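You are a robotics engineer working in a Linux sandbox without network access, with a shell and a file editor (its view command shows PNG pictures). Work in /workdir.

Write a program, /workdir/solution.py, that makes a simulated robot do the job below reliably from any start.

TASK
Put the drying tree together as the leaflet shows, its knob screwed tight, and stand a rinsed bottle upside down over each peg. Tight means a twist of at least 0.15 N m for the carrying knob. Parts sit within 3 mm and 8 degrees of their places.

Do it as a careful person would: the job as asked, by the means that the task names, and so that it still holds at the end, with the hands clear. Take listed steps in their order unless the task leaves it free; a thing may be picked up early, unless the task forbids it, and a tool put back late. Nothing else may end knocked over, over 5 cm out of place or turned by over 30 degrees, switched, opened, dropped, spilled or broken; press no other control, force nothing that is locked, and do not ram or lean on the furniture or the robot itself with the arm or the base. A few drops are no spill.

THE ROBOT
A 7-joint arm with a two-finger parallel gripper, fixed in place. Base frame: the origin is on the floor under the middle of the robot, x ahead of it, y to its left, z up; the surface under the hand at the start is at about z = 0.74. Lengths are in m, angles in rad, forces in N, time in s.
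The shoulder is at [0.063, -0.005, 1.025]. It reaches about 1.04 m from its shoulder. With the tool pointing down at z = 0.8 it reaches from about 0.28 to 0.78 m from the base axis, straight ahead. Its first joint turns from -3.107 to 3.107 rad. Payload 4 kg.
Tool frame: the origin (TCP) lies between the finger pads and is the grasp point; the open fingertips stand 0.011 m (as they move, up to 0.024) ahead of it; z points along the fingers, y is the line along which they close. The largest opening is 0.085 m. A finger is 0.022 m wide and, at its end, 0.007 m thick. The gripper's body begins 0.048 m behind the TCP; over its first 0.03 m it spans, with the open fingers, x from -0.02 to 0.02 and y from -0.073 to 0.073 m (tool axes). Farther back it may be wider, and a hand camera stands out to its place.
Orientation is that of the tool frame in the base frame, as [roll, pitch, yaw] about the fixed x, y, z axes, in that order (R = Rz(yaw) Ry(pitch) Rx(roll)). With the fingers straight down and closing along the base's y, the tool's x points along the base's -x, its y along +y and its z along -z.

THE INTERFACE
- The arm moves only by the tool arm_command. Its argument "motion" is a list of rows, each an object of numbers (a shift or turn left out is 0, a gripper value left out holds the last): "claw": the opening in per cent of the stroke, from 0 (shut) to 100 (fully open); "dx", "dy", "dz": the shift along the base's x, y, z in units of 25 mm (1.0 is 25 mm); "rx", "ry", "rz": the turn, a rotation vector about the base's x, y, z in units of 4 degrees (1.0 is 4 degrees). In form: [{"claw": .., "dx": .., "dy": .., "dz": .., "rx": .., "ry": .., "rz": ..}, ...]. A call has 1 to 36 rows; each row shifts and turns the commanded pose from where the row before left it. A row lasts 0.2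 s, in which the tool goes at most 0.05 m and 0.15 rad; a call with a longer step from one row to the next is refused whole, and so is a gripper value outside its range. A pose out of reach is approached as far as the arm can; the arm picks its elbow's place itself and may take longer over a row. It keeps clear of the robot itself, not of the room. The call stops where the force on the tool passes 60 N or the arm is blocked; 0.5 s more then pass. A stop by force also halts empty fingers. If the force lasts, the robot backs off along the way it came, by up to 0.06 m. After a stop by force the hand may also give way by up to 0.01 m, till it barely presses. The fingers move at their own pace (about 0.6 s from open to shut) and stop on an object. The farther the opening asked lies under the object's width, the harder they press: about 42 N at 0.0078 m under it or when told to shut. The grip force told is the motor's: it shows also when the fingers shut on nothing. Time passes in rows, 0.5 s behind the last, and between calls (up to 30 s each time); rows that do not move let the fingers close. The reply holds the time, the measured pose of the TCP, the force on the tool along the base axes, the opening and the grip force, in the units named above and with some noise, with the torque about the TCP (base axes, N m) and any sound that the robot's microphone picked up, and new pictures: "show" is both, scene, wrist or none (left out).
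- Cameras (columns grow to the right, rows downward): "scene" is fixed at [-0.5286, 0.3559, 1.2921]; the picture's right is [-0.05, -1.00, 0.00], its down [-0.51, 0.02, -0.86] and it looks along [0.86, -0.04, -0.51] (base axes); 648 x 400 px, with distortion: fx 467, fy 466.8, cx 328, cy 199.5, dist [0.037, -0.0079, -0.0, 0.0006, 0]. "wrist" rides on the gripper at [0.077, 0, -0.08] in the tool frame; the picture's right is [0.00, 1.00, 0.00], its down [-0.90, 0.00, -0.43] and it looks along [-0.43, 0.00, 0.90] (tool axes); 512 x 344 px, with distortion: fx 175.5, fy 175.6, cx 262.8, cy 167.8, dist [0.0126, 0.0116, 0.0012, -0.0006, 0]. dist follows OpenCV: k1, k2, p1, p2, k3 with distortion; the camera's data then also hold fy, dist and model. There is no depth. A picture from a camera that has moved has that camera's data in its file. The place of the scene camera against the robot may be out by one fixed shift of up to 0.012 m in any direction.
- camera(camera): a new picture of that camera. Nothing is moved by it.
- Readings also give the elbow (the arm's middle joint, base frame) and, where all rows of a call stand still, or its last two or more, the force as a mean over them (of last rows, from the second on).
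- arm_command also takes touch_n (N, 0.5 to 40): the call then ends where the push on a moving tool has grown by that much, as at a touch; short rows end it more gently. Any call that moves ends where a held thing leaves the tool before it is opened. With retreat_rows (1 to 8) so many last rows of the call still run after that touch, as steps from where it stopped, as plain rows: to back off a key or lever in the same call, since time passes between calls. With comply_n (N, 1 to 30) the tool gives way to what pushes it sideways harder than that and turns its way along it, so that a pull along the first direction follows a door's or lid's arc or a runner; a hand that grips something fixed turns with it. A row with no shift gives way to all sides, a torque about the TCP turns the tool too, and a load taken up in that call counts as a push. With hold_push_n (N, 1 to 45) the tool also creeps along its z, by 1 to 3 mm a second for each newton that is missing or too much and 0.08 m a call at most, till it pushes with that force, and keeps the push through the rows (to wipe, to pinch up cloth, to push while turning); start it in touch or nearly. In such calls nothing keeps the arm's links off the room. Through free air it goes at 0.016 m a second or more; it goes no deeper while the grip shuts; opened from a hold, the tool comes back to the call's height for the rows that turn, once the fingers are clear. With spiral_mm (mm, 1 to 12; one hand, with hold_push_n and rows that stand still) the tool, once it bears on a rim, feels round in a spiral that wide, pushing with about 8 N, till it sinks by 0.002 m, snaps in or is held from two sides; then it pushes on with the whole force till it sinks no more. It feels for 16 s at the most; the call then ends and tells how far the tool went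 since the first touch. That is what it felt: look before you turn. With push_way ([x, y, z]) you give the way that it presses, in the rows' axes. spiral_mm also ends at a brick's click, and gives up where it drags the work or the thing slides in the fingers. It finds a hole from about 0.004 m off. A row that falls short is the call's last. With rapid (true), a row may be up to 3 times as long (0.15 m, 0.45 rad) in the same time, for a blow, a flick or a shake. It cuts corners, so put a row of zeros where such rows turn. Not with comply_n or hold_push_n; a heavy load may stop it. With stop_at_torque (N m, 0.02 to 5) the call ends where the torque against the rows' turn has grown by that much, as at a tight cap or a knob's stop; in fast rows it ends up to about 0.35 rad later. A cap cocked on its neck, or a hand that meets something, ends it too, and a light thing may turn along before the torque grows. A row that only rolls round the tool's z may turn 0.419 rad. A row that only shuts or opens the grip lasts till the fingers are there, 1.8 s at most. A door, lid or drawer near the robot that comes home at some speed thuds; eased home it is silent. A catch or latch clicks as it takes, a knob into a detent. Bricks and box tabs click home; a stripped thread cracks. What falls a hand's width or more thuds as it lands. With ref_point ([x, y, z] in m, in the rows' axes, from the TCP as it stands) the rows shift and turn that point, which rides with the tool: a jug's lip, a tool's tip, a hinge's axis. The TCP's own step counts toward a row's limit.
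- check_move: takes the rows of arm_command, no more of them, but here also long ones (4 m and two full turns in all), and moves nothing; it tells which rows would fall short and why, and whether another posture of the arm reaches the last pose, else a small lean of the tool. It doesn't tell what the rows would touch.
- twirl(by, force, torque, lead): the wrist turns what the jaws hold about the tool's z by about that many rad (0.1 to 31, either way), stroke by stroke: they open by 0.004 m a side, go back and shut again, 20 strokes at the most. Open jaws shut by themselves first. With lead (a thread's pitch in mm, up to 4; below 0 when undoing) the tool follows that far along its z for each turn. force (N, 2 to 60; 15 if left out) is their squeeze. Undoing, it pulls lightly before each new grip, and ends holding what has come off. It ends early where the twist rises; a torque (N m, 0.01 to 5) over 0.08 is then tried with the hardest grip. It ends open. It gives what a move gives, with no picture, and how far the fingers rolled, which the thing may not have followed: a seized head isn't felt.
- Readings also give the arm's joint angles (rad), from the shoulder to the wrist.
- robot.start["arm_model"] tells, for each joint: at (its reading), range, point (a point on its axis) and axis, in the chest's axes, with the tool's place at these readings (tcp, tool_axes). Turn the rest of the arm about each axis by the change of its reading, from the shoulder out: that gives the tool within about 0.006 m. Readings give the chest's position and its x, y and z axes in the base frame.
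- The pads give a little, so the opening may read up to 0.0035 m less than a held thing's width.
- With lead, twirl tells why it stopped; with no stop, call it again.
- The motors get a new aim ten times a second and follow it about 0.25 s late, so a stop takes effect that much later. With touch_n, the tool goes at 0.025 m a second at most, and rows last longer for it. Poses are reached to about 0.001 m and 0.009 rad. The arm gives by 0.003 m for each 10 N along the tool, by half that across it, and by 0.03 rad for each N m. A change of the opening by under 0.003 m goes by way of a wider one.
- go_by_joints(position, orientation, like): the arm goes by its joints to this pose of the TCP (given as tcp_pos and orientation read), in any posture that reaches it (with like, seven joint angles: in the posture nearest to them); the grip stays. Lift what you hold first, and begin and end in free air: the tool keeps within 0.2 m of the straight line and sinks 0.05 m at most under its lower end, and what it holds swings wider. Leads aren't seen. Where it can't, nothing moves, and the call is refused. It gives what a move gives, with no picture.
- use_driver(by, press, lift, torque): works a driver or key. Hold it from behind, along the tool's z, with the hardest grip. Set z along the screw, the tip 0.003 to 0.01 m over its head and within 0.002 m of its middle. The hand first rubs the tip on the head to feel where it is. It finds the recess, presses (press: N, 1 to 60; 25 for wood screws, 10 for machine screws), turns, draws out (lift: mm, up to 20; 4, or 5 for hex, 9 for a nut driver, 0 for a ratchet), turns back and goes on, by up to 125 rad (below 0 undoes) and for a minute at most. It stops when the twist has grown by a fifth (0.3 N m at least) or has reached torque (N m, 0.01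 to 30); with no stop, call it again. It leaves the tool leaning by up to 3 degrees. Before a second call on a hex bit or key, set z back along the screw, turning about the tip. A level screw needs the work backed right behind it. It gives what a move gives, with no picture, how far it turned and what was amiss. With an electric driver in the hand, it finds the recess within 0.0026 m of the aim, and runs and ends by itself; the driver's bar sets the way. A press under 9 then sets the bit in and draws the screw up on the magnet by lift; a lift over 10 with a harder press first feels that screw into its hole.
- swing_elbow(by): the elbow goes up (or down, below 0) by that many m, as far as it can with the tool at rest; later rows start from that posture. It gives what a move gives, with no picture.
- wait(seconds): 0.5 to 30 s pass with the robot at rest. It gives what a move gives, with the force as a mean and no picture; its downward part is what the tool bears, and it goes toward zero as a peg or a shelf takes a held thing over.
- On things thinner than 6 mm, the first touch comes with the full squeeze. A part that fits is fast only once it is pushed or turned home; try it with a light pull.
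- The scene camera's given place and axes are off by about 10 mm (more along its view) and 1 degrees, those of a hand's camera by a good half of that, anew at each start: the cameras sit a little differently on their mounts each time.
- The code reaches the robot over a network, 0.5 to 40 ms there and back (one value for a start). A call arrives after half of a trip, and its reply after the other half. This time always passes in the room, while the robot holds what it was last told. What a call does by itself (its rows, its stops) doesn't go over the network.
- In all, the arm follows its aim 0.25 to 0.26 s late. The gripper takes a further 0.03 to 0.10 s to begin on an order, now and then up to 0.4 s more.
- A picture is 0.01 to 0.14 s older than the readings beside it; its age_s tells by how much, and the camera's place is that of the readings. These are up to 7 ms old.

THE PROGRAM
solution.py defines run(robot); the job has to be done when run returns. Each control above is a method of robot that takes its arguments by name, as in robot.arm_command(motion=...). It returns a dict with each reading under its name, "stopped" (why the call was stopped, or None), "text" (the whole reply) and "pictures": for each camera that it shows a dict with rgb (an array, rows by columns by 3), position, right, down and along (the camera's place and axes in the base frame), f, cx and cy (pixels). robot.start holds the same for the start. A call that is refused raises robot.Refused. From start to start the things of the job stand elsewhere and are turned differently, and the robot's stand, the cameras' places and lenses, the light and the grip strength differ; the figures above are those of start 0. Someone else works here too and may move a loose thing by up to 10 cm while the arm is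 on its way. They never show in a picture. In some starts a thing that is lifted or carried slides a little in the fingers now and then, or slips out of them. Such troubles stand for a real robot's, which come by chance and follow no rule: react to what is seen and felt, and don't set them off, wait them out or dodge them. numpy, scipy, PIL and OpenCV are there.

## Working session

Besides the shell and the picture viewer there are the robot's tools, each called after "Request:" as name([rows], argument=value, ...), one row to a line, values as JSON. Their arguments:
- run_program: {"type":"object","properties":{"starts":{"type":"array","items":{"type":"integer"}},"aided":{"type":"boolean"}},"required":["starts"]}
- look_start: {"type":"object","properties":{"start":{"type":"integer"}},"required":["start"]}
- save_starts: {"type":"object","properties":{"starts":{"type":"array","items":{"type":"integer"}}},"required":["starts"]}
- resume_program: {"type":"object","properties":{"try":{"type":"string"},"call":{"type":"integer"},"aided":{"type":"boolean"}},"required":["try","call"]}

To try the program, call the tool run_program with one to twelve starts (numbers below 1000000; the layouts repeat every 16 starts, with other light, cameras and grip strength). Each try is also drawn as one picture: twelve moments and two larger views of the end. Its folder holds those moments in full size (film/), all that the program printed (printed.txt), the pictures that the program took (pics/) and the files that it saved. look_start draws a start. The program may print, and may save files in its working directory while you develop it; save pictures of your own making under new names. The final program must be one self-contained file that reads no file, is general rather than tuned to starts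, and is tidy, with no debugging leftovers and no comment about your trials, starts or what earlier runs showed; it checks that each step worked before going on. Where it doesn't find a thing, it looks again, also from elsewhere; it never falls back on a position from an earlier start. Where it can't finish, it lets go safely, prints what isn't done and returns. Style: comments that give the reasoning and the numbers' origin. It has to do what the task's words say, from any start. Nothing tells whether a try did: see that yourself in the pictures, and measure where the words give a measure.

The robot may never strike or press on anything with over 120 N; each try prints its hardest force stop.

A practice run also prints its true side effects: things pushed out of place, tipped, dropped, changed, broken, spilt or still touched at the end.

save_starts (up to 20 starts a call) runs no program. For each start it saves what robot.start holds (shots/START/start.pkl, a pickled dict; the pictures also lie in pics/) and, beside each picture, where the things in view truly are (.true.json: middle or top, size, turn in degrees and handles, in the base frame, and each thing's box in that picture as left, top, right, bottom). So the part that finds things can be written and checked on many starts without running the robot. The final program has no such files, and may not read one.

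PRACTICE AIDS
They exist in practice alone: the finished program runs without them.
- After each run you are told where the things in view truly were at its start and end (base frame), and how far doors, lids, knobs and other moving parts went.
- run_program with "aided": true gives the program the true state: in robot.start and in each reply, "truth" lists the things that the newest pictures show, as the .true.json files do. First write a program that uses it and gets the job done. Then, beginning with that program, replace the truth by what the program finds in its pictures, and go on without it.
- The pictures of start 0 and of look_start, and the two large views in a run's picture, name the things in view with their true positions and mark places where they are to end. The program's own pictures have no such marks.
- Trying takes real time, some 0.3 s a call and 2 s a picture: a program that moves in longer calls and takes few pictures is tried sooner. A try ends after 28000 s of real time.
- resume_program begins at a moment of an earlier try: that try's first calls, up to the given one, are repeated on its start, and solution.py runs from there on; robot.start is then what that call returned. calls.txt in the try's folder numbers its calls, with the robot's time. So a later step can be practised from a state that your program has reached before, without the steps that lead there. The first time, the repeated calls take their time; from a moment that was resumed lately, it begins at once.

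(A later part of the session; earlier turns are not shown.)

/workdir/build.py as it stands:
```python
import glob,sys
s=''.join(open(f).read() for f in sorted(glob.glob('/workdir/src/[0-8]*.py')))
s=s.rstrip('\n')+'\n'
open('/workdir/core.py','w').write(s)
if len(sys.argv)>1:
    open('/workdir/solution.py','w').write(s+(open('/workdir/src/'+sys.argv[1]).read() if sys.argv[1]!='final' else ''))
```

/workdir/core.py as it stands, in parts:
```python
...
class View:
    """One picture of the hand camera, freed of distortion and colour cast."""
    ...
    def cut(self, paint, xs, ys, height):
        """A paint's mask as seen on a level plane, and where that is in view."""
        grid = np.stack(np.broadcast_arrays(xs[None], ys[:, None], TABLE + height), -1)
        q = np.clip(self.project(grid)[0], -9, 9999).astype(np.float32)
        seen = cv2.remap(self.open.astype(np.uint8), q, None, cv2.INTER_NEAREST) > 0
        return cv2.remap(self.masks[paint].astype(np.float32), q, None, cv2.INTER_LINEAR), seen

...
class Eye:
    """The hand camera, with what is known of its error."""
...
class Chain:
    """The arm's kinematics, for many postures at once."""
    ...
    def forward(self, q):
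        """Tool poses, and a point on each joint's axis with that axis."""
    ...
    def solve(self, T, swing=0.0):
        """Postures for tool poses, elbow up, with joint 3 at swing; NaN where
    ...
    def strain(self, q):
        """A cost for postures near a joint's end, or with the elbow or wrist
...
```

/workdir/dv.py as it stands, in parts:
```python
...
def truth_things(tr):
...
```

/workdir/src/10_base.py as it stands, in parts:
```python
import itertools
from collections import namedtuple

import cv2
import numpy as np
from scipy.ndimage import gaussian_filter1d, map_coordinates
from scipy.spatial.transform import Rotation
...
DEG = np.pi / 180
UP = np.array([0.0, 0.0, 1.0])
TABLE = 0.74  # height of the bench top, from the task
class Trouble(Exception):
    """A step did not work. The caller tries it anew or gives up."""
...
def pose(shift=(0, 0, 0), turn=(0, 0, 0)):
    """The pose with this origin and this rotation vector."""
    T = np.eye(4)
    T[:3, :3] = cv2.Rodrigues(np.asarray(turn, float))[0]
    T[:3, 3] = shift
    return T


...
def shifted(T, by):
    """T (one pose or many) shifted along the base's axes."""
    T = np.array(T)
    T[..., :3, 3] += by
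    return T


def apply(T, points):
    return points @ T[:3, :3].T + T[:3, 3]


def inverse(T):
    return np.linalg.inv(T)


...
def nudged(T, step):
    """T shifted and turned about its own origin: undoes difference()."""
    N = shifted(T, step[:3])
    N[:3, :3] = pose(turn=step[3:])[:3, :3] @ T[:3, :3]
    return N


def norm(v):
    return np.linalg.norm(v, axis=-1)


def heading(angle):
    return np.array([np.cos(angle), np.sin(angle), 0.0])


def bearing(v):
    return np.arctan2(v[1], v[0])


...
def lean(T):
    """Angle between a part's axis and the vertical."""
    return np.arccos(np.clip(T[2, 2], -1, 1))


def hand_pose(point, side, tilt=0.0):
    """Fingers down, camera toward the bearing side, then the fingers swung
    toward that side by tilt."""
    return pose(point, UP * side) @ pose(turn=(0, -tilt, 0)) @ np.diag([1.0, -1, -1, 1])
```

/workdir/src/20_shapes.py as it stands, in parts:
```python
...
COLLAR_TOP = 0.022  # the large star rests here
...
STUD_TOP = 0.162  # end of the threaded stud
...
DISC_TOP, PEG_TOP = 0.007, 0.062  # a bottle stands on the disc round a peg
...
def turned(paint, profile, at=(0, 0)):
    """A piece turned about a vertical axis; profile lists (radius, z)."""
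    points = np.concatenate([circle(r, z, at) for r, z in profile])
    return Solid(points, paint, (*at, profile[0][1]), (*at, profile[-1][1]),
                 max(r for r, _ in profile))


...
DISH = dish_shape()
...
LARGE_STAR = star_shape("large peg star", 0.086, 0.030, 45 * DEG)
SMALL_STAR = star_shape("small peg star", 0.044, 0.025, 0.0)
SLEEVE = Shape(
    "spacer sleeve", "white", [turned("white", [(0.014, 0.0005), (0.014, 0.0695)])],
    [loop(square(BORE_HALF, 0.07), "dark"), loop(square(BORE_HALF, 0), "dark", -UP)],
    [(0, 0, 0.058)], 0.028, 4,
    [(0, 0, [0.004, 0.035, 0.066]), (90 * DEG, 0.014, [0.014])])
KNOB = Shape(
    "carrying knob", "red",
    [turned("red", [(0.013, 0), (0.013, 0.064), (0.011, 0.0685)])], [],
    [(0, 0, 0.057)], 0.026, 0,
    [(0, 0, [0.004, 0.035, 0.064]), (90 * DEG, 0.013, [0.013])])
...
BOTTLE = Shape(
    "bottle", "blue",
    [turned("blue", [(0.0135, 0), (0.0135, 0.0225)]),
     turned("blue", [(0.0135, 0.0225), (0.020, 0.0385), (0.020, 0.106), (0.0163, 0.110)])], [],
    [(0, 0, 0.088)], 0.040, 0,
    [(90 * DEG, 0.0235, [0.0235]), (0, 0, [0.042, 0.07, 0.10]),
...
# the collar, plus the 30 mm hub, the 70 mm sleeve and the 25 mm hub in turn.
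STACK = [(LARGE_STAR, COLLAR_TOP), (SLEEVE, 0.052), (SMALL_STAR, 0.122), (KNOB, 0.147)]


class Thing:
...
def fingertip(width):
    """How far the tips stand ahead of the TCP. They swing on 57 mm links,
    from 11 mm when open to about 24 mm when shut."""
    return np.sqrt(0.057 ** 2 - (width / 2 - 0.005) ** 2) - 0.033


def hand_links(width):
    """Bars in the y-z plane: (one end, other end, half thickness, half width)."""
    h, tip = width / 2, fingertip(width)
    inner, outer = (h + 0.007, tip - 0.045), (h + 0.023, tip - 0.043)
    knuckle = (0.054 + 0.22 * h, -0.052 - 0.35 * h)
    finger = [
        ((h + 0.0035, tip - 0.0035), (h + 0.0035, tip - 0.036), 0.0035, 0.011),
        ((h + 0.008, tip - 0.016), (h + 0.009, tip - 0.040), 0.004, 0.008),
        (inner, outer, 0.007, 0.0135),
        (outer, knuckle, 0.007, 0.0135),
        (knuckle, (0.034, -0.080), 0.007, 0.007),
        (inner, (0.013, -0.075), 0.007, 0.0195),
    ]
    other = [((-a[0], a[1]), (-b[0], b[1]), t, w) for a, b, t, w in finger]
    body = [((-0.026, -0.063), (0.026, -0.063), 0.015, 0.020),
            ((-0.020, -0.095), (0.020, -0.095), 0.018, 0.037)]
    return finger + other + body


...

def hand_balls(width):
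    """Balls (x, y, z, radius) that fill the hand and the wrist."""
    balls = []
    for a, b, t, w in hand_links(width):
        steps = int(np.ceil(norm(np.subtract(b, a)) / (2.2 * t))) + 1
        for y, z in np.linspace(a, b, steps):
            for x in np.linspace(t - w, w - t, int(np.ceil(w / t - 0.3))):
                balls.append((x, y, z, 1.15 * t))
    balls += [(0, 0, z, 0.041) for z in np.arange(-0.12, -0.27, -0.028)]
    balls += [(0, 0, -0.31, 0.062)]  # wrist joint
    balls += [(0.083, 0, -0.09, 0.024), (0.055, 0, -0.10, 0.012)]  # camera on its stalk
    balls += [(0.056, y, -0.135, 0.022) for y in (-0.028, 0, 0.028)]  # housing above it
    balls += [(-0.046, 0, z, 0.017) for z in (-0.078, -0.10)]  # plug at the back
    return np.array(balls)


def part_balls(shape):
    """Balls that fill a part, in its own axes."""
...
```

View /workdir/v/m1.png

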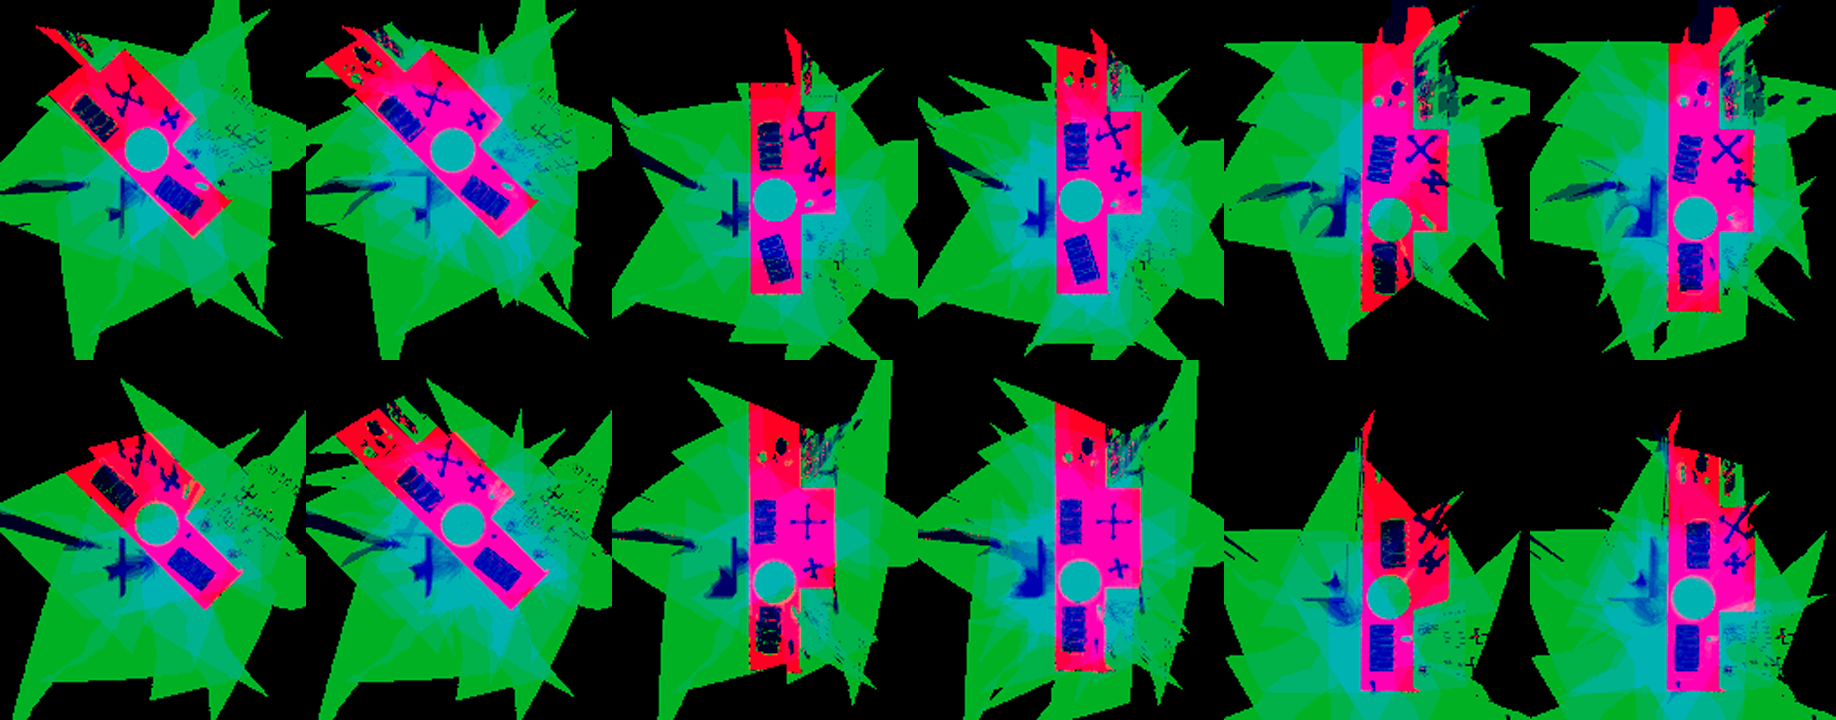

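```bash
cd /workdir && python3 - <<'E'
p='src/10_base.py'; s=open(p).read()
s=s.replace("from collections import namedtuple\n","from collections import namedtuple\nfrom functools import lru_cache\n")
s=s.replace("import gaussian_filter1d, map_coordinates","import gaussian_filter1d, grey_closing, label, map_coordinates")
s=s.replace('''def hand_pose(''','''def upright(T):
    """T with its axis set vertical, by the least turn."""
    return nudged(T, np.r_[0, 0, 0, np.cross(T[:3, 2], UP) / np.sinc(lean(T) / np.pi)])


def hand_pose(''')
open(p,'w').write(s)
p='src/20_shapes.py'; s=open(p).read()
s=s.replace("((-0.026, -0.063), (0.026, -0.063), 0.015, 0.020)","((-0.026, -0.071), (0.026, -0.071), 0.015, 0.020)")
s=s.replace("[(0, 0, 0.058)], 0.028","[(0, 0, 0.060)], 0.028")
s=s.replace("def hand_balls(","@lru_cache\ndef hand_balls(")
s=s.replace('''STACK = [(LARGE_STAR, COLLAR_TOP), (SLEEVE, 0.052), (SMALL_STAR, 0.122), (KNOB, 0.147)]
''','''STACK = [(LARGE_STAR, COLLAR_TOP), (SLEEVE, 0.052), (SMALL_STAR, 0.122), (KNOB, 0.147)]
KIT = [(LARGE_STAR, 1), (SMALL_STAR, 1), (BOTTLE, 8), (KNOB, 1), (SLEEVE, 1)]
''')
open(p,'w').write(s)
E
cat > src/40_room.py <<'E'

# --------------------------------------------------------------------------
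# The room
# --------------------------------------------------------------------------

class Room:
    """Walls and standing leaflets, from where the bench top shows. Beyond its
    back edge and its ends there is a wall, or nothing has been seen."""

    def __init__(self, views):
        cell = 0.005
        xs = np.arange(-1.2, 1.2, cell)
        votes, total = 0.0, 1e-9
        for view in views:  # near pictures count far more than distant ones
            wood, seen = view.cut("wood", xs, xs, 0)
            x, y, z = view.origin
            weight = seen / ((xs[None] - x) ** 2 + (xs[:, None] - y) ** 2 + (z - TABLE) ** 2) ** 2
            votes, total = votes + weight * wood, total + weight
        patches, count = label(votes / total > 0.3)
        sizes = np.bincount(patches.ravel())[1:]
        if count == 0 or sizes.max() * cell ** 2 < 0.05:
            raise Trouble("no bench in view")
        rows, cols = np.nonzero(patches == 1 + sizes.argmax())
        top = np.c_[xs[cols], xs[rows], 0 * rows]
        # The bench is narrowest from front to back.
        angles = bearing(top.mean(0)) + np.arange(-90, 90, 0.5) * DEG
        self.back = heading(min(angles, key=lambda a: np.ptp(top @ heading(a))))
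        self.right = np.cross(self.back, UP)
        along, depth = top @ self.right, top @ self.back
        self.front, self.ends = depth.min(), (along.min(), along.max())
        # Planes as (normal, offset), with the free side at normal . p < offset.
        self.planes = [(-UP, -TABLE), (self.back, np.percentile(depth, 99.8)),
                       (self.right, self.ends[1]), (-self.right, 0.1 - self.ends[0])]
        # How far back each 20 mm strip of the top is free. Dips narrower than
        # the dish come from things that stand near the edge.
        strips = ((along - self.ends[0]) / 0.02).astype(int)
        free = np.full(strips.max() + 1, self.front)
        np.maximum.at(free, strips, depth)
        free = grey_closing(free, 13, mode="reflect")
        free = np.minimum(free, np.minimum(np.r_[free[1:], 9], np.r_[9, free[:-1]]))
        # Cylinders (end, end, radius). The robot's own mast and the head on
        # it come first, as measured in the scene camera's pictures.
        self.rods = [((-0.07, 0.162, TABLE), (-0.07, 0.162, 1.5), 0.035),
                     ((-0.05, 0.05, 1.56), (-0.05, 0.27, 1.56), 0.09)]
        # A leaflet is a tent 0.265 m high whose front leans back by 27 degrees.
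        for strip in np.nonzero(free < self.planes[1][1] - 0.08)[0]:
            foot = ((self.ends[0] + 0.02 * strip + 0.01) * self.right +
                    (free[strip] + 0.012) * self.back + TABLE * UP)
            ridge = foot + 0.125 * self.back + 0.27 * UP
            self.rods += [(foot, ridge, 0.011), (ridge, foot + 0.2 * self.back, 0.011)]

    def spot(self, along, depth, height):
        """The point so far to the right, behind the front edge and above the top."""
        return along * self.right + (self.front + depth) * self.back + (TABLE + height) * UP
E
cat > src/60_plan.py <<'E'

# --------------------------------------------------------------------------
# Planning: which grip, from which side, and by which way
# --------------------------------------------------------------------------

FINGER_GAP = 0.006  # on each side of a part; bottles lie 20 mm apart
HOVER = 0.08  # over a grip on the bench, so the fingers clear any loose part
HEADROOM = 0.035  # over a post or peg, for a part that has slid in the fingers
SWINGS = (0.0, 0.6, -0.6)  # of joint 3: the elbow on top, or to one side
# Joint changes that take the hand out of a tight place: up (shoulder back),
# in (elbow folded) or sideways.
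RISE, FOLD, SWEEP = np.array([[0, -1, 0, 0, 0, 1, 0], [0, -1, 0, 1, 0, 0, 0], [1, 0, 0, 0, 0, 0, 0]])
ESCAPES = [0 * RISE, 0.1 * RISE, 0.2 * RISE, 0.35 * RISE, 0.15 * RISE + 0.25 * FOLD,
           0.15 * RISE + 0.25 * SWEEP, 0.15 * RISE - 0.25 * SWEEP]


def grips(thing):
    """Tool poses in a part's axes by which it could be taken, and their costs."""
    shape, lying = thing.shape, lean(thing.T) > 45 * DEG
    if lying:
        # The fingers come from above, slanted toward the end that goes down,
        # so that the hand need not lie level to stand the part up.
        down = bearing(-thing.T[2, :3])
        ways = [(down + roll * DEG, slant * DEG, abs(roll) / 40 + (slant - 55) / 60)
                for roll in (0, -15, 15) for slant in (55, 62, 70, 80, 90)]
    else:
        # A knob that is held askew has to be taken anew before it is turned.
        ways = [(side * DEG, slant * DEG, slant / 40 + 0.5 * (slant > 0 and shape is KNOB))
                for side in range(0, 360, 15) for slant in (0, 10, 20, 30)]
    poses, costs = [], []
    for point, (side, slant, cost), camera in itertools.product(shape.grips, ways, (0, np.pi)):
        # On a lying part the corner of a tip (22 mm wide) goes 8 mm under the
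        # axis, which keeps it over a tray's 14 mm rim.
        past = (0.008 - 0.011 * np.cos(slant)) / np.sin(slant) if lying else 0.012
        T = hand_pose(point, side, slant) @ pose(UP * (past - fingertip(shape.width)), UP * camera)
        if np.dot(T[:2, 0], point[:2]) <= 0:  # a star's hub is on the camera's side
            poses.append(T)
            costs.append(cost)
    return np.array(poses), np.array(costs)


class World:
    """What is known to stand where, and what the arm can do among it."""

    def __init__(self, chain):
        self.chain, self.room, self.things = chain, None, []
        self.held, self.hold = None, None  # a thing, and its pose in tool axes
        self.doubt = 0.0  # shuffles the costs, so that a plan that failed is not repeated
        self.dice = np.random.default_rng(0)

    def all(self, shape, mounted=None):
        return [thing for thing in self.things
                if thing.shape is shape and mounted in (None, thing.mounted)]

    def gaps(self, q, width, loaded=False):
        """The least distance of the arm from the room and the things, per
        posture. The fingertips' place is known best: theirs counts threefold."""
        tool, joints, _ = self.chain.forward(q)
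        balls = hand_balls(round(width, 3))
        weights = np.where(balls[:, 2] > -0.035, 1.0 if loaded else 3.0, 1.0)
        if loaded and self.held:
            load = part_balls(self.held.shape)
            balls = np.r_[balls, np.c_[apply(self.hold, load[:, :3]), load[:, 3]]]
        centres = balls[:, :3] @ tool[:, :3, :3].transpose(0, 2, 1) + tool[:, None, :3, 3]
        links = [joints[:, k] + s * (joints[:, k + 2] - joints[:, k])
                 for k in (1, 3) for s in np.arange(0.1, 1.01, 0.15)]
        centres = np.concatenate([centres, np.stack(links, 1)], 1)
        radii = np.r_[balls[:, 3], [0.052] * len(links)]  # the links are 0.09 m thick
        weights = np.r_[weights, np.ones(len(radii) - len(weights))]

        rods = self.room.rods + [(*apply(thing.T, np.array([solid.a, solid.b])), solid.r)
                                 for thing in self.things if thing is not self.held
                                 for solid in thing.shape.solids]
        a, b, r = (np.array(column, np.float32) for column in zip(*rods))
        half, middle = norm(b - a) / 2, (a + b) / 2
        axis, points = (b - a) / (2 * half[:, None]), centres.reshape(-1, 3).astype(np.float32)
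        along = points @ axis.T - np.sum(middle * axis, 1)
        squared = np.sum(points ** 2, 1)[:, None] - 2 * points @ middle.T + np.sum(middle ** 2, 1)
        across = np.sqrt(np.maximum(squared - along ** 2, 0))
        away = np.sqrt((np.maximum(across - r, 0) ** 2 +
                        np.maximum(abs(along) - half, 0) ** 2).min(1))
        for normal, offset in self.room.planes:
            away = np.minimum(away, offset - points @ normal)
        return ((away.reshape(len(q), -1) - radii) * weights).min(1)

    def columns(self, poses, rise, swing):
        """For tool poses: postures up the vertical line over each, and a cost."""
        steps = np.linspace(0, rise, 2 + int(rise / 0.03))
        q = np.stack([self.chain.solve(shifted(poses, UP * z), swing) for z in steps], 1)
        cost = self.chain.strain(q.reshape(-1, 7)).reshape(q.shape[:2]).max(1)
        smooth = abs(np.diff(q, axis=1)).max((1, 2)) < 0.5
        return q, np.where(smooth, cost, np.inf) + self.doubt * self.dice.random(len(q))

    def crowding(self, q, width):
        """A cost for coming within 25 mm of anything; infinite within 7 mm."""
        gap = self.gaps(q, width).min()
        return np.inf if gap < 0.007 else 2 * max(0.0, 1 - gap / 0.025)

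    def choose(self, poses, rise, width, q_now, costs=0.0):
        """The best of these tool poses to come down on from rise above it:
        its number, and the posture at the top."""
        for swing in SWINGS:
            q, cost = self.columns(poses, rise, swing)
            cost += costs + 0.1 * np.nan_to_num(abs(q[:, -1] - q_now).max(1))
            best = (np.inf,)
            for i in np.argsort(cost):
                if cost[i] >= best[0]:
                    break
                best = min(best, (cost[i] + self.crowding(q[i], width), i))
            if len(best) > 1:
                return best[1], q[best[1], -1]
        raise Trouble("no free pose within reach")

    def plan(self, thing, seats, rise):
        """A grip on a thing with which it can also be brought to one of the
        seats: the tool's pose in the part's axes, and the posture over it."""
        width = thing.shape.width + 2 * FINGER_GAP
        poses, costs = grips(thing)
        for swing in SWINGS:
            q_take, take = self.columns(thing.T @ poses, HOVER, swing)
            usable = np.nonzero(take < np.inf)[0]
            if len(usable) == 0:
                continue
            q_put, put = self.columns((seats[None] @ poses[usable, None]).reshape(-1, 4, 4), rise, 0)
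            grip = np.repeat(usable, len(seats))
            cost = (take + costs)[grip] + put
            cost += 0.1 * np.nan_to_num(abs(q_put[:, -1] - q_take[grip, -1]).max(1))
            crowded, best = {}, (np.inf,)
            for i in np.argsort(cost):
                if cost[i] >= best[0]:
                    break
                if grip[i] not in crowded:
                    crowded[grip[i]] = self.crowding(q_take[grip[i]], width)
                so_far = cost[i] + crowded[grip[i]]
                if so_far < best[0]:
                    best = min(best, (so_far + self.crowding(q_put[i], width), grip[i]))
            if len(best) > 1:
                return poses[best[1]], q_take[best[1], -1]
        raise Trouble(f"no way to grip the {thing.shape.name}")

    def route(self, start, goal, width):
        """Postures to pass through, straight in the joints from each to the
        next: the shortest way that keeps 40 mm clear, as far as any does."""
        least = min(0.01, self.gaps(np.array([start, goal]), width, True).min() - 0.002)
        ways = [np.array([start, start + out, goal + back, goal])
                for out, back in itertools.product(ESCAPES, ESCAPES)]
        for way in ways:
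            way[1:3] = np.clip(way[1:3], self.chain.low + 0.1, self.chain.high - 0.1)
        lengths = [abs(np.diff(way, axis=0)).max(1).sum() for way in ways]
        lengths += self.doubt * self.dice.random(len(ways))
        best = (np.inf,)
        for i in np.argsort(lengths):
            if lengths[i] >= best[0]:
                break
            # Steps of some 20 mm at the hand: about 0.7 m per rad of the first
            # four joints, 0.3 m of the next two and 0.12 m of the last.
            lever = np.array([0.7, 0.7, 0.4, 0.5, 0.3, 0.3, 0.12])
            q = np.concatenate([np.linspace(a, b, 2 + int(norm((b - a) * lever) / 0.02))
                                for a, b in itertools.pairwise(ways[i])])
            gaps = self.gaps(q, width, True)
            if gaps.min() > least:
                best = min(best, (lengths[i] + np.sum(np.maximum(1 - gaps / 0.04, 0) ** 2), i))
        if len(best) == 1:
            raise Trouble("no free way for the arm")
        return ways[best[1]]
E
python3 --version; python3 build.py; cat > t2.py <<'E'
# offline planning test on the true layouts
from dv import *
import json,sys
def room_for(s):
    o=pickle.load(open(f'runs/008_start{s}/looks.pkl','rb'))
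    eye=Eye(o[0]['pictures']['wrist']['rgb']); V=[View(x,eye) for x in o]
    return Room(V),o
for s in (0,2,5,9,13,15):
    t0=time.time(); room,o=room_for(s)
    print(s,'back %.1f'%(bearing(room.back)/DEG),'front %.3f depth %.3f'%(room.front,room.planes[1][1]-room.front),np.round(room.ends,3),len(room.rods),'%.1fs'%(time.time()-t0))
    W=World(Chain(o[0])); W.room=room
    W.things=truth_things(json.load(open(f'shots/{s}/pics/000_scene.true.json'))['things'])
    D=W.all(DISH)[0]; q=np.array(o[-1]['joint angles'])
    def do(thing,seats,rise):
        global q
        t0=time.time()
        try:
            G,qt=W.plan(thing,seats,rise); t1=time.time(); w=thing.shape.width
            r1=W.route(q,qt,w+.012); W.held=thing; W.hold=inverse(G)
            i,qp=W.choose(seats@G,rise,w+.012,qt); r2=W.route(qt,qp,w)
            g1=W.gaps(W.columns((seats[i]@G)[None],rise,0)[0][0],w+.012).min(); W.held=None
            g0=W.gaps(W.columns((thing.T@G)[None],.08,0)[0][0],w+.012).min()
            print('  ',thing.shape.name[:8],'slant %.0f camz %.2f'%(180-lean(G)/DEG,G[2,0]),'gaps %.0f %.0f'%(g0*1e3,g1*1e3),qt,qp,'via',[round(abs(r[1]-r[0]).max()+abs(r[3]-r[2]).max(),2) for r in (r1,r2)],'%.1f %.1fs'%(t1-t0,time.time()-t1))
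            thing.T=seats[i]; thing.mounted=True; q=qp; return i
        except Trouble as e: W.held=None; print('  ',thing.shape.name,e)
    for sh,h in STACK:
        do(W.all(sh)[0],np.array([D.T@pose(UP*h,UP*a*DEG) for a in range(0,360,90 if sh.turns else 30)]),STUD_TOP-h+HEADROOM)
    for sh in (LARGE_STAR,SMALL_STAR):
        for g in sh.grips:
            do(W.all(BOTTLE,False)[0],np.array([W.all(sh)[0].T@pose((g[0],g[1],DISC_TOP),UP*a*DEG) for a in range(0,360,15)]),PEG_TOP-DISC_TOP+HEADROOM)
E
python3 t2.py
```

```text
Python 3.13.15
0 back 45.5 front 0.304 depth 0.490 [-0.95  0.5 ] 92 0.9s
   large pe slant 0 camz 0.00 gaps 16 23 [ 1.22  1.    0.    0.85 -0.    1.29  0.53] [ 0.82  0.49  0.    1.44 -0.    1.21  1.28] via [np.float64(0.0), np.float64(0.1)] 1.9 0.3s
   spacer s slant 0 camz 0.00 gaps 16 11 [ 0.3   0.72  0.    1.31 -0.    1.11  0.27] [ 0.96  0.35  0.    1.56 -0.    1.24 -0.17] via [np.float64(0.0), np.float64(0.1)] 3.4 0.3s
   small pe slant 0 camz 0.00 gaps 16 48 [ 0.98  0.87  0.    1.13 -0.    1.15 -0.47] [ 0.98  0.28  0.    1.77 -0.    1.09 -0.19] via [np.float64(0.1), np.float64(0.2)] 1.3 0.3s
   carrying slant 0 camz 0.00 gaps 16 58 [ 0.52  0.68  0.    1.41 -0.    1.06 -1.27] [ 0.96  0.35  0.    1.56 -0.    1.23 -0.96] via [np.float64(0.2), np.float64(0.3)] 0.4 0.5s
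   bottle slant 80 camz -0.98 gaps 11 25 [ 1.61  1.02  0.    0.8  -0.13  1.43  2.33] [ 0.16  0.94  0.    1.65 -1.17  1.6  -0.51] via [np.float64(0.1), np.float64(0.35)] 0.3 1.3s
   bottle slant 70 camz 0.94 gaps 10 28 [ 1.48  1.03  0.    0.84 -0.23  1.54 -0.68] [ 1.59  1.    0.    1.24  0.95  1.74 -2.39] via [np.float64(0.35), np.float64(0.35)] 0.3 1.8s
   bottle slant 55 camz -0.82 gaps 11 25 [ 1.35  1.15  0.    0.7  -0.33  1.81  2.57] [1.71 0.69 0.   1.62 0.7  1.55 0.62] via [np.float64(0.2), np.float64(0.2)] 0.3 2.4s
   bottle slant 55 camz 0.82 gaps 17 28 [ 1.27  1.05  0.    0.91 -0.28  1.72 -0.46] [ 0.28  0.7   0.    1.61 -0.63  1.61  2.58] via [np.float64(0.2), np.float64(0.4)] 0.2 2.5s
   bottle slant 55 camz 0.82 gaps 17 67 [0.73 0.86 0.   1.38 0.34 1.49 0.  ] [ 0.19  0.27  0.    1.97 -1.03  1.26  2.17] via [np.float64(0.2), np.float64(0.25)] 0.2 1.6s
   bottle no way to grip the bottle
   bottle slant 55 camz 0.82 gaps 17 27 [0.63 0.89 0.   1.3  0.39 1.5  0.09] [ 1.69  0.34  0.    1.86  1.    1.31 -2.16] via [np.float64(0.2), np.float64(0.45)] 0.3 2.3s
   bottle slant 55 camz 0.82 gaps 17 17 [0.53 0.94 0.   1.21 0.44 1.51 0.19] [ 1.72  0.22  0.    2.04  1.    1.3  -2.22] via [np.float64(0.35), np.float64(0.2)] 0.6 4.9s
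2 back 0.2 front 0.260 depth 0.477 [-1.03  0.44] 96 0.9s
   large pe slant 0 camz 0.00 gaps 16 23 [0.6  1.03 0.   0.77 0.   1.34 0.28] [0.03 0.28 0.   1.77 0.   1.09 1.17] via [np.float64(0.0), np.float64(0.2)] 1.9 1.3s
   spacer s slant 10 camz -0.17 gaps 16 12 [0.21 0.68 0.   1.4  0.18 1.12 1.15] [0.37 0.2  0.   1.77 0.16 1.25 1.04] via [np.float64(0.1), np.float64(0.4)] 2.3 0.6s
   small pe slant 0 camz 0.00 gaps 16 48 [0.35 0.81 0.   1.26 0.   1.08 0.91] [ 0.11  0.16  0.    1.93 -0.    1.05  1.36] via [np.float64(0.1), np.float64(0.1)] 1.9 0.4s
   carrying slant 10 camz -0.17 gaps 16 57 [0.25 0.8  0.   1.19 0.14 1.04 2.3 ] [0.38 0.11 0.   1.9  0.19 1.09 1.79] via [np.float64(0.2), np.float64(0.5)] 1.0 3.9s
   bottle slant 70 camz -0.94 gaps 12 28 [ 0.81  1.02  0.    0.85 -0.24  1.53  2.43] [-0.71  0.73  0.    1.93 -0.65  1.6  -0.3 ] via [np.float64(0.1), np.float64(0.55)] 0.3 2.6s
   bottle slant 62 camz -0.88 gaps 11 29 [ 0.69  1.02  0.    0.91 -0.28  1.61  2.55] [-0.72  0.59  0.    2.04 -1.03  1.31 -0.5 ] via [np.float64(0.55), np.float64(0.45)] 0.5 3.7s
   bottle slant 55 camz 0.82 gaps 11 28 [ 0.59  1.03  0.    0.96 -0.3   1.69 -0.49] [ 0.83  0.77  0.    1.45  0.7   1.63 -2.47] via [np.float64(0.3), np.float64(0.25)] 0.4 2.0s
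   bottle slant 55 camz 0.82 gaps 17 56 [ 0.5   0.96  0.    1.12 -0.25  1.62 -0.39] [ 1.03  0.66  0.    1.69  0.55  1.62 -2.67] via [np.float64(0.2), np.float64(0.25)] 0.3 0.7s
   bottle slant 55 camz 0.82 gaps 17 28 [-0.05  0.76  0.    1.62  0.43  1.32  0.05] [ 1.05  0.32  0.    1.9   0.72  1.61 -2.44] via [np.float64(0.45), np.float64(0.2)] 0.4 3.1s
   bottle slant 62 camz 0.88 gaps 11 62 [-0.3   0.76  0.    1.49  0.28  1.32  0.48] [-0.69  0.4   0.    1.91 -0.83  1.62  2.48] via [np.float64(0.2), np.float64(0.25)] 0.4 1.7s
   bottle no way to grip the bottle
   bottle slant 62 camz -0.88 gaps 10 30 [-0.38  0.83  0.    1.33  0.31  1.38 -2.57] [1.04 0.5  0.   1.72 0.81 1.69 0.71] via [np.float64(0.2), np.float64(0.45)] 0.4 3.0s
5 back -0.4 front 0.259 depth 0.476 [-1.16  0.54] 110 0.8s
   large pe slant 0 camz 0.00 gaps 16 23 [ 0.48  1.    0.    0.84 -0.    1.3   0.78] [-0.19  0.34  0.    1.69 -0.    1.12  1.46] via [np.float64(0.1), np.float64(0.5)] 1.6 3.0s
   spacer s slant 0 camz 0.00 gaps 16 11 [-0.02  0.69  0.    1.37 -0.    1.08  0.9 ] [-0.05  0.16  0.    1.81 -0.    1.17  1.32] via [np.float64(0.25), np.float64(0.25)] 1.9 1.6s
   small pe slant 0 camz 0.00 gaps 16 48 [ 0.24  0.87  0.    1.13 -0.    1.15  1.26] [-0.17  0.2   0.    1.87 -0.    1.06  1.7 ] via [np.float64(0.4), np.float64(0.5)] 1.2 2.4s
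   carrying slant 0 camz 0.00 gaps 16 47 [-0.51  0.62  0.    1.52 -0.    1.   -0.1 ] [-0.05  0.16  0.    1.82 -0.    1.16  0.27] via [np.float64(0.1), np.float64(0.3)] 0.5 0.5s
   bottle slant 55 camz -0.82 gaps 13 28 [ 0.59  1.05  0.    0.93 -0.41  1.63  2.45] [-0.79  0.65  0.    1.72 -0.82  1.43 -0.67] via [np.float64(0.1), np.float64(0.5)] 0.4 2.1s
   bottle slant 62 camz -0.88 gaps 17 29 [ 0.64  1.    0.    1.   -0.19  1.66  2.29] [0.74 0.72 0.   1.72 0.88 1.5  0.6 ] via [np.float64(0.3), np.float64(0.25)] 0.4 1.4s
   bottle slant 55 camz -0.82 gaps 17 55 [ 0.53  0.97  0.    1.12 -0.21  1.67  2.4 ] [0.92 0.51 0.   2.   0.69 1.41 0.48] via [np.float64(0.1), np.float64(0.25)] 0.3 0.5s
   bottle slant 55 camz -0.82 gaps 17 42 [ 0.34  0.81  0.    1.46 -0.29  1.43  2.75] [-0.88  0.6   0.    1.82 -0.57  1.55 -0.45] via [np.float64(0.2), np.float64(0.45)] 0.3 2.4s
   bottle slant 62 camz 0.88 gaps 11 67 [-0.35  0.78  0.    1.45  0.18  1.38  0.31] [ 0.81  0.46  0.    1.81  0.83  1.65 -2.44] via [np.float64(0.2), np.float64(0.3)] 0.2 2.6s
   bottle slant 62 camz -0.88 gaps 11 26 [-0.44  0.83  0.    1.34  0.22  1.42 -2.75] [-1.03  0.22  0.    2.19 -0.91  1.49 -0.64] via [np.float64(0.25), np.float64(0.1)] 0.4 2.3s
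   bottle slant 62 camz -0.88 gaps 11 30 [-0.53  0.89  0.    1.2   0.26  1.48 -2.65] [-0.99  0.34  0.    2.01 -0.93  1.51 -0.71] via [np.float64(0.1), np.float64(0.25)] 0.3 1.9s
   bottle no way to grip the bottle
9 back 45.1 front 0.305 depth 0.484 [-0.79  0.59] 84 0.8s
   large pe slant 0 camz 0.00 gaps 16 23 [ 1.37  1.05  0.    0.74  0.    1.35 -0.54] [ 0.86  0.46  0.    1.49  0.    1.19 -1.37] via [np.float64(0.0), np.float64(0.1)] 1.5 0.2s
   spacer s slant 10 camz -0.17 gaps 16 12 [0.82 0.84 0.   1.08 0.16 1.13 2.1 ] [0.85 0.24 0.   1.72 0.17 1.1  1.98] via [np.float64(0.25), np.float64(0.35)] 1.3 2.2s
   small pe slant 0 camz 0.00 gaps 16 48 [0.92 0.85 0.   1.16 0.   1.13 0.09] [0.72 0.24 0.   1.83 0.   1.08 0.08] via [np.float64(0.0), np.float64(0.1)] 1.4 0.3s
   carrying slant 0 camz 0.00 gaps 16 58 [0.42 0.66 0.   1.45 0.   1.04 2.6 ] [0.73 0.3  0.   1.63 0.   1.21 2.43] via [np.float64(0.2), np.float64(0.4)] 0.7 0.7s
   bottle slant 70 camz -0.94 gaps 12 28 [ 1.39  1.02  0.    0.86 -0.19  1.56  2.58] [1.67 0.74 0.   1.92 0.89 1.52 0.4 ] via [np.float64(0.1), np.float64(0.1)] 0.3 0.9s
   bottle slant 70 camz -0.94 gaps 16 34 [1.42 1.06 0.   0.8  0.   1.71 2.48] [-0.25  0.71  0.    1.98 -0.95  1.47 -0.38] via [np.float64(0.0), np.float64(0.45)] 0.4 3.0s
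   bottle slant 62 camz 0.88 gaps 11 29 [ 1.2   0.98  0.    1.   -0.18  1.61 -0.36] [ 0.06  0.83  0.    1.46 -0.9   1.57  2.41] via [np.float64(0.6), np.float64(0.35)] 0.4 3.7s
   bottle slant 55 camz 0.82 gaps 17 28 [ 1.09  1.03  0.    0.95 -0.17  1.75 -0.27] [ 1.42  0.7   0.    1.61  0.89  1.4  -2.36] via [np.float64(0.3), np.float64(0.25)] 0.3 1.5s
   bottle slant 55 camz 0.82 gaps 12 28 [0.44 0.97 0.   1.1  0.26 1.63 0.41] [-0.03  0.26  0.    1.98 -0.91  1.41  2.29] via [np.float64(0.35), np.float64(0.2)] 0.4 2.5s
   bottle slant 55 camz 0.82 gaps 17 30 [0.45 0.97 0.   1.13 0.46 1.53 0.24] [-0.03  0.39  0.    1.79 -0.91  1.45  2.23] via [np.float64(0.2), np.float64(0.25)] 0.4 1.8s
   bottle slant 55 camz 0.82 gaps 13 9 [0.37 1.04 0.   0.98 0.5  1.58 0.34] [ 1.21  0.73  0.    1.16  0.74  1.87 -2.25] via [np.float64(0.2), np.float64(0.35)] 1.2 2.4s
   bottle slant 70 camz -0.94 gaps 16 29 [ 0.14  1.03  0.    0.83  0.24  1.54 -2.41] [1.61 0.46 0.   2.   1.13 1.48 0.66] via [np.float64(0.25), np.float64(0.3)] 0.4 3.1s
13 back 1.6 front 0.237 depth 0.504 [-1.17  0.55] 120 0.7s
   large pe slant 0 camz 0.00 gaps 16 23 [ 0.62  0.97  0.    0.9  -0.    1.27 -1.17] [ 0.07  0.29  0.    1.76 -0.    1.1  -1.38] via [np.float64(0.0), np.float64(0.1)] 1.9 0.5s
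   spacer s slant 0 camz 0.00 gaps 16 11 [-0.4   0.56  0.    1.62 -0.    0.96 -0.51] [-0.1   0.12  0.    1.86 -0.    1.16 -0.95] via [np.float64(0.0), np.float64(0.1)] 2.9 0.2s
   small pe slant 0 camz 0.00 gaps 16 45 [ 0.15  0.74  0.    1.41 -0.    1.   -1.23] [ 0.03  0.16  0.    1.94 -0.    1.05 -1.34] via [np.float64(0.1), np.float64(0.2)] 1.7 0.5s
   carrying slant 0 camz 0.00 gaps 16 49 [-0.7   0.72  0.    1.32 -0.    1.1  -2.4 ] [-0.1   0.12  0.    1.86 -0.    1.15 -2.52] via [np.float64(0.1), np.float64(0.2)] 0.7 0.5s
   bottle slant 55 camz 0.82 gaps 11 28 [ 0.64  1.    0.    1.03 -0.35  1.62 -0.57] [-0.83  0.66  0.    1.68 -0.77  1.48  2.49] via [np.float64(0.1), np.float64(0.35)] 0.5 3.8s
   bottle slant 55 camz -0.82 gaps 17 28 [ 0.65  1.03  0.    0.99 -0.19  1.75  2.43] [0.72 0.59 0.   1.85 0.85 1.37 0.64] via [np.float64(0.3), np.float64(0.25)] 0.4 1.6s
   bottle slant 55 camz -0.82 gaps 17 42 [ 0.58  0.95  0.    1.18 -0.14  1.66  2.52] [0.82 0.54 0.   1.95 0.6  1.48 0.43] via [np.float64(0.1), np.float64(0.25)] 0.2 0.5s
   bottle slant 55 camz 0.82 gaps 17 42 [ 0.38  0.82  0.    1.44 -0.21  1.46 -0.29] [-0.92  0.62  0.    1.78 -0.52  1.59  2.72] via [np.float64(0.1), np.float64(0.6)] 0.2 2.4s
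   bottle slant 55 camz -0.82 gaps 10 9 [-0.38  0.86  0.    1.35  0.21  1.51 -2.84] [0.46 0.57 0.   1.48 0.68 1.79 0.75] via [np.float64(0.2), np.float64(0.1)] 0.8 2.0s
   bottle slant 62 camz 0.88 gaps 17 67 [-0.38  0.77  0.    1.51  0.41  1.28  0.11] [ 0.83  0.39  0.    1.92  0.84  1.61 -2.47] via [np.float64(0.25), np.float64(0.4)] 0.3 2.9s
   bottle slant 55 camz -0.82 gaps 11 28 [-0.56  0.97  0.    1.09  0.31  1.61 -2.65] [-1.04  0.17  0.    2.11 -0.8   1.51 -0.73] via [np.float64(0.25), np.float64(0.25)] 0.3 2.4s
   bottle slant 62 camz -0.88 gaps 17 30 [-0.67  0.96  0.    1.04  0.3   1.53 -2.54] [-1.04  0.37  0.    1.96 -0.87  1.57 -0.68] via [np.float64(0.0), np.float64(0.25)] 0.2 2.0s
15 back -0.3 front 0.256 depth 0.489 [-0.92  0.64] 102 0.8s
   large pe slant 10 camz 0.17 gaps 16 30 [ 0.24  0.75  0.    1.4  -0.21  1.01  1.68] [-0.72  0.26  0.    1.81 -0.13  1.19  2.41] via [np.float64(0.0), np.float64(0.25)] 2.1 0.6s
   spacer s slant 0 camz 0.00 gaps 16 11 [-0.69  0.71  0.    1.33  0.    1.1  -1.46] [-0.37  0.18  0.    1.78  0.    1.18 -1.39] via [np.float64(0.0), np.float64(0.1)] 3.4 0.2s
   small pe slant 0 camz 0.00 gaps 16 45 [0.03 0.77 0.   1.32 0.   1.04 1.27] [-0.47  0.26  0.    1.79  0.    1.09  1.85] via [np.float64(0.0), np.float64(0.1)] 1.2 0.1s
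   carrying slant 20 camz -0.34 gaps 16 50 [-0.99  0.86  0.    1.11  0.38  1.1   1.71] [-0.09  0.26  0.    1.75  0.34  1.27  1.08] via [np.float64(0.35), np.float64(0.35)] 0.7 2.2s
   bottle slant 55 camz 0.82 gaps 11 28 [ 0.41  1.    0.    1.02 -0.21  1.69 -0.34] [-0.91  0.84  0.    1.31 -0.68  1.71  2.45] via [np.float64(0.1), np.float64(0.55)] 0.3 2.3s
   bottle slant 62 camz -0.88 gaps 17 27 [0.46 0.93 0.   1.15 0.02 1.61 2.65] [0.44 0.76 0.   1.63 0.79 1.59 0.58] via [np.float64(0.5), np.float64(0.25)] 0.2 0.6s
   bottle slant 55 camz -0.82 gaps 17 28 [0.34 0.98 0.   1.12 0.03 1.71 2.75] [0.52 0.5  0.   2.03 0.68 1.4  0.45] via [np.float64(0.1), np.float64(0.1)] 0.2 0.4s
   bottle slant 55 camz 0.82 gaps 17 68 [ 0.13  0.91  0.    1.24 -0.05  1.6  -0.08] [-1.21  0.64  0.    1.73 -0.64  1.55  2.61] via [np.float64(0.1), np.float64(0.6)] 0.2 2.5s
   bottle slant 55 camz 0.82 gaps 11 46 [-0.53  0.95  0.    1.14  0.29  1.59  0.45] [-1.23  0.27  0.    1.97 -0.8   1.53  2.39] via [np.float64(0.25), np.float64(0.2)] 0.2 1.8s
   bottle slant 55 camz -0.82 gaps 11 30 [-0.61  1.03  0.    0.97  0.34  1.66 -2.59] [-1.07  0.5   0.    1.59 -0.74  1.7  -0.79] via [np.float64(0.2), np.float64(0.25)] 0.3 2.3s
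   bottle slant 62 camz 0.88 gaps 17 26 [-0.62  0.92  0.    1.16  0.49  1.37  0.38] [ 0.25  0.66  0.    1.43  0.77  1.84 -2.38] via [np.float64(0.25), np.float64(0.6)] 0.5 2.4s
   bottle slant 70 camz -0.94 gaps 16 62 [-0.83  1.05  0.    0.79  0.25  1.54 -2.35] [0.6  0.46 0.   1.99 0.95 1.61 0.58] via [np.float64(0.25), np.float64(0.6)] 0.3 3.2s
```

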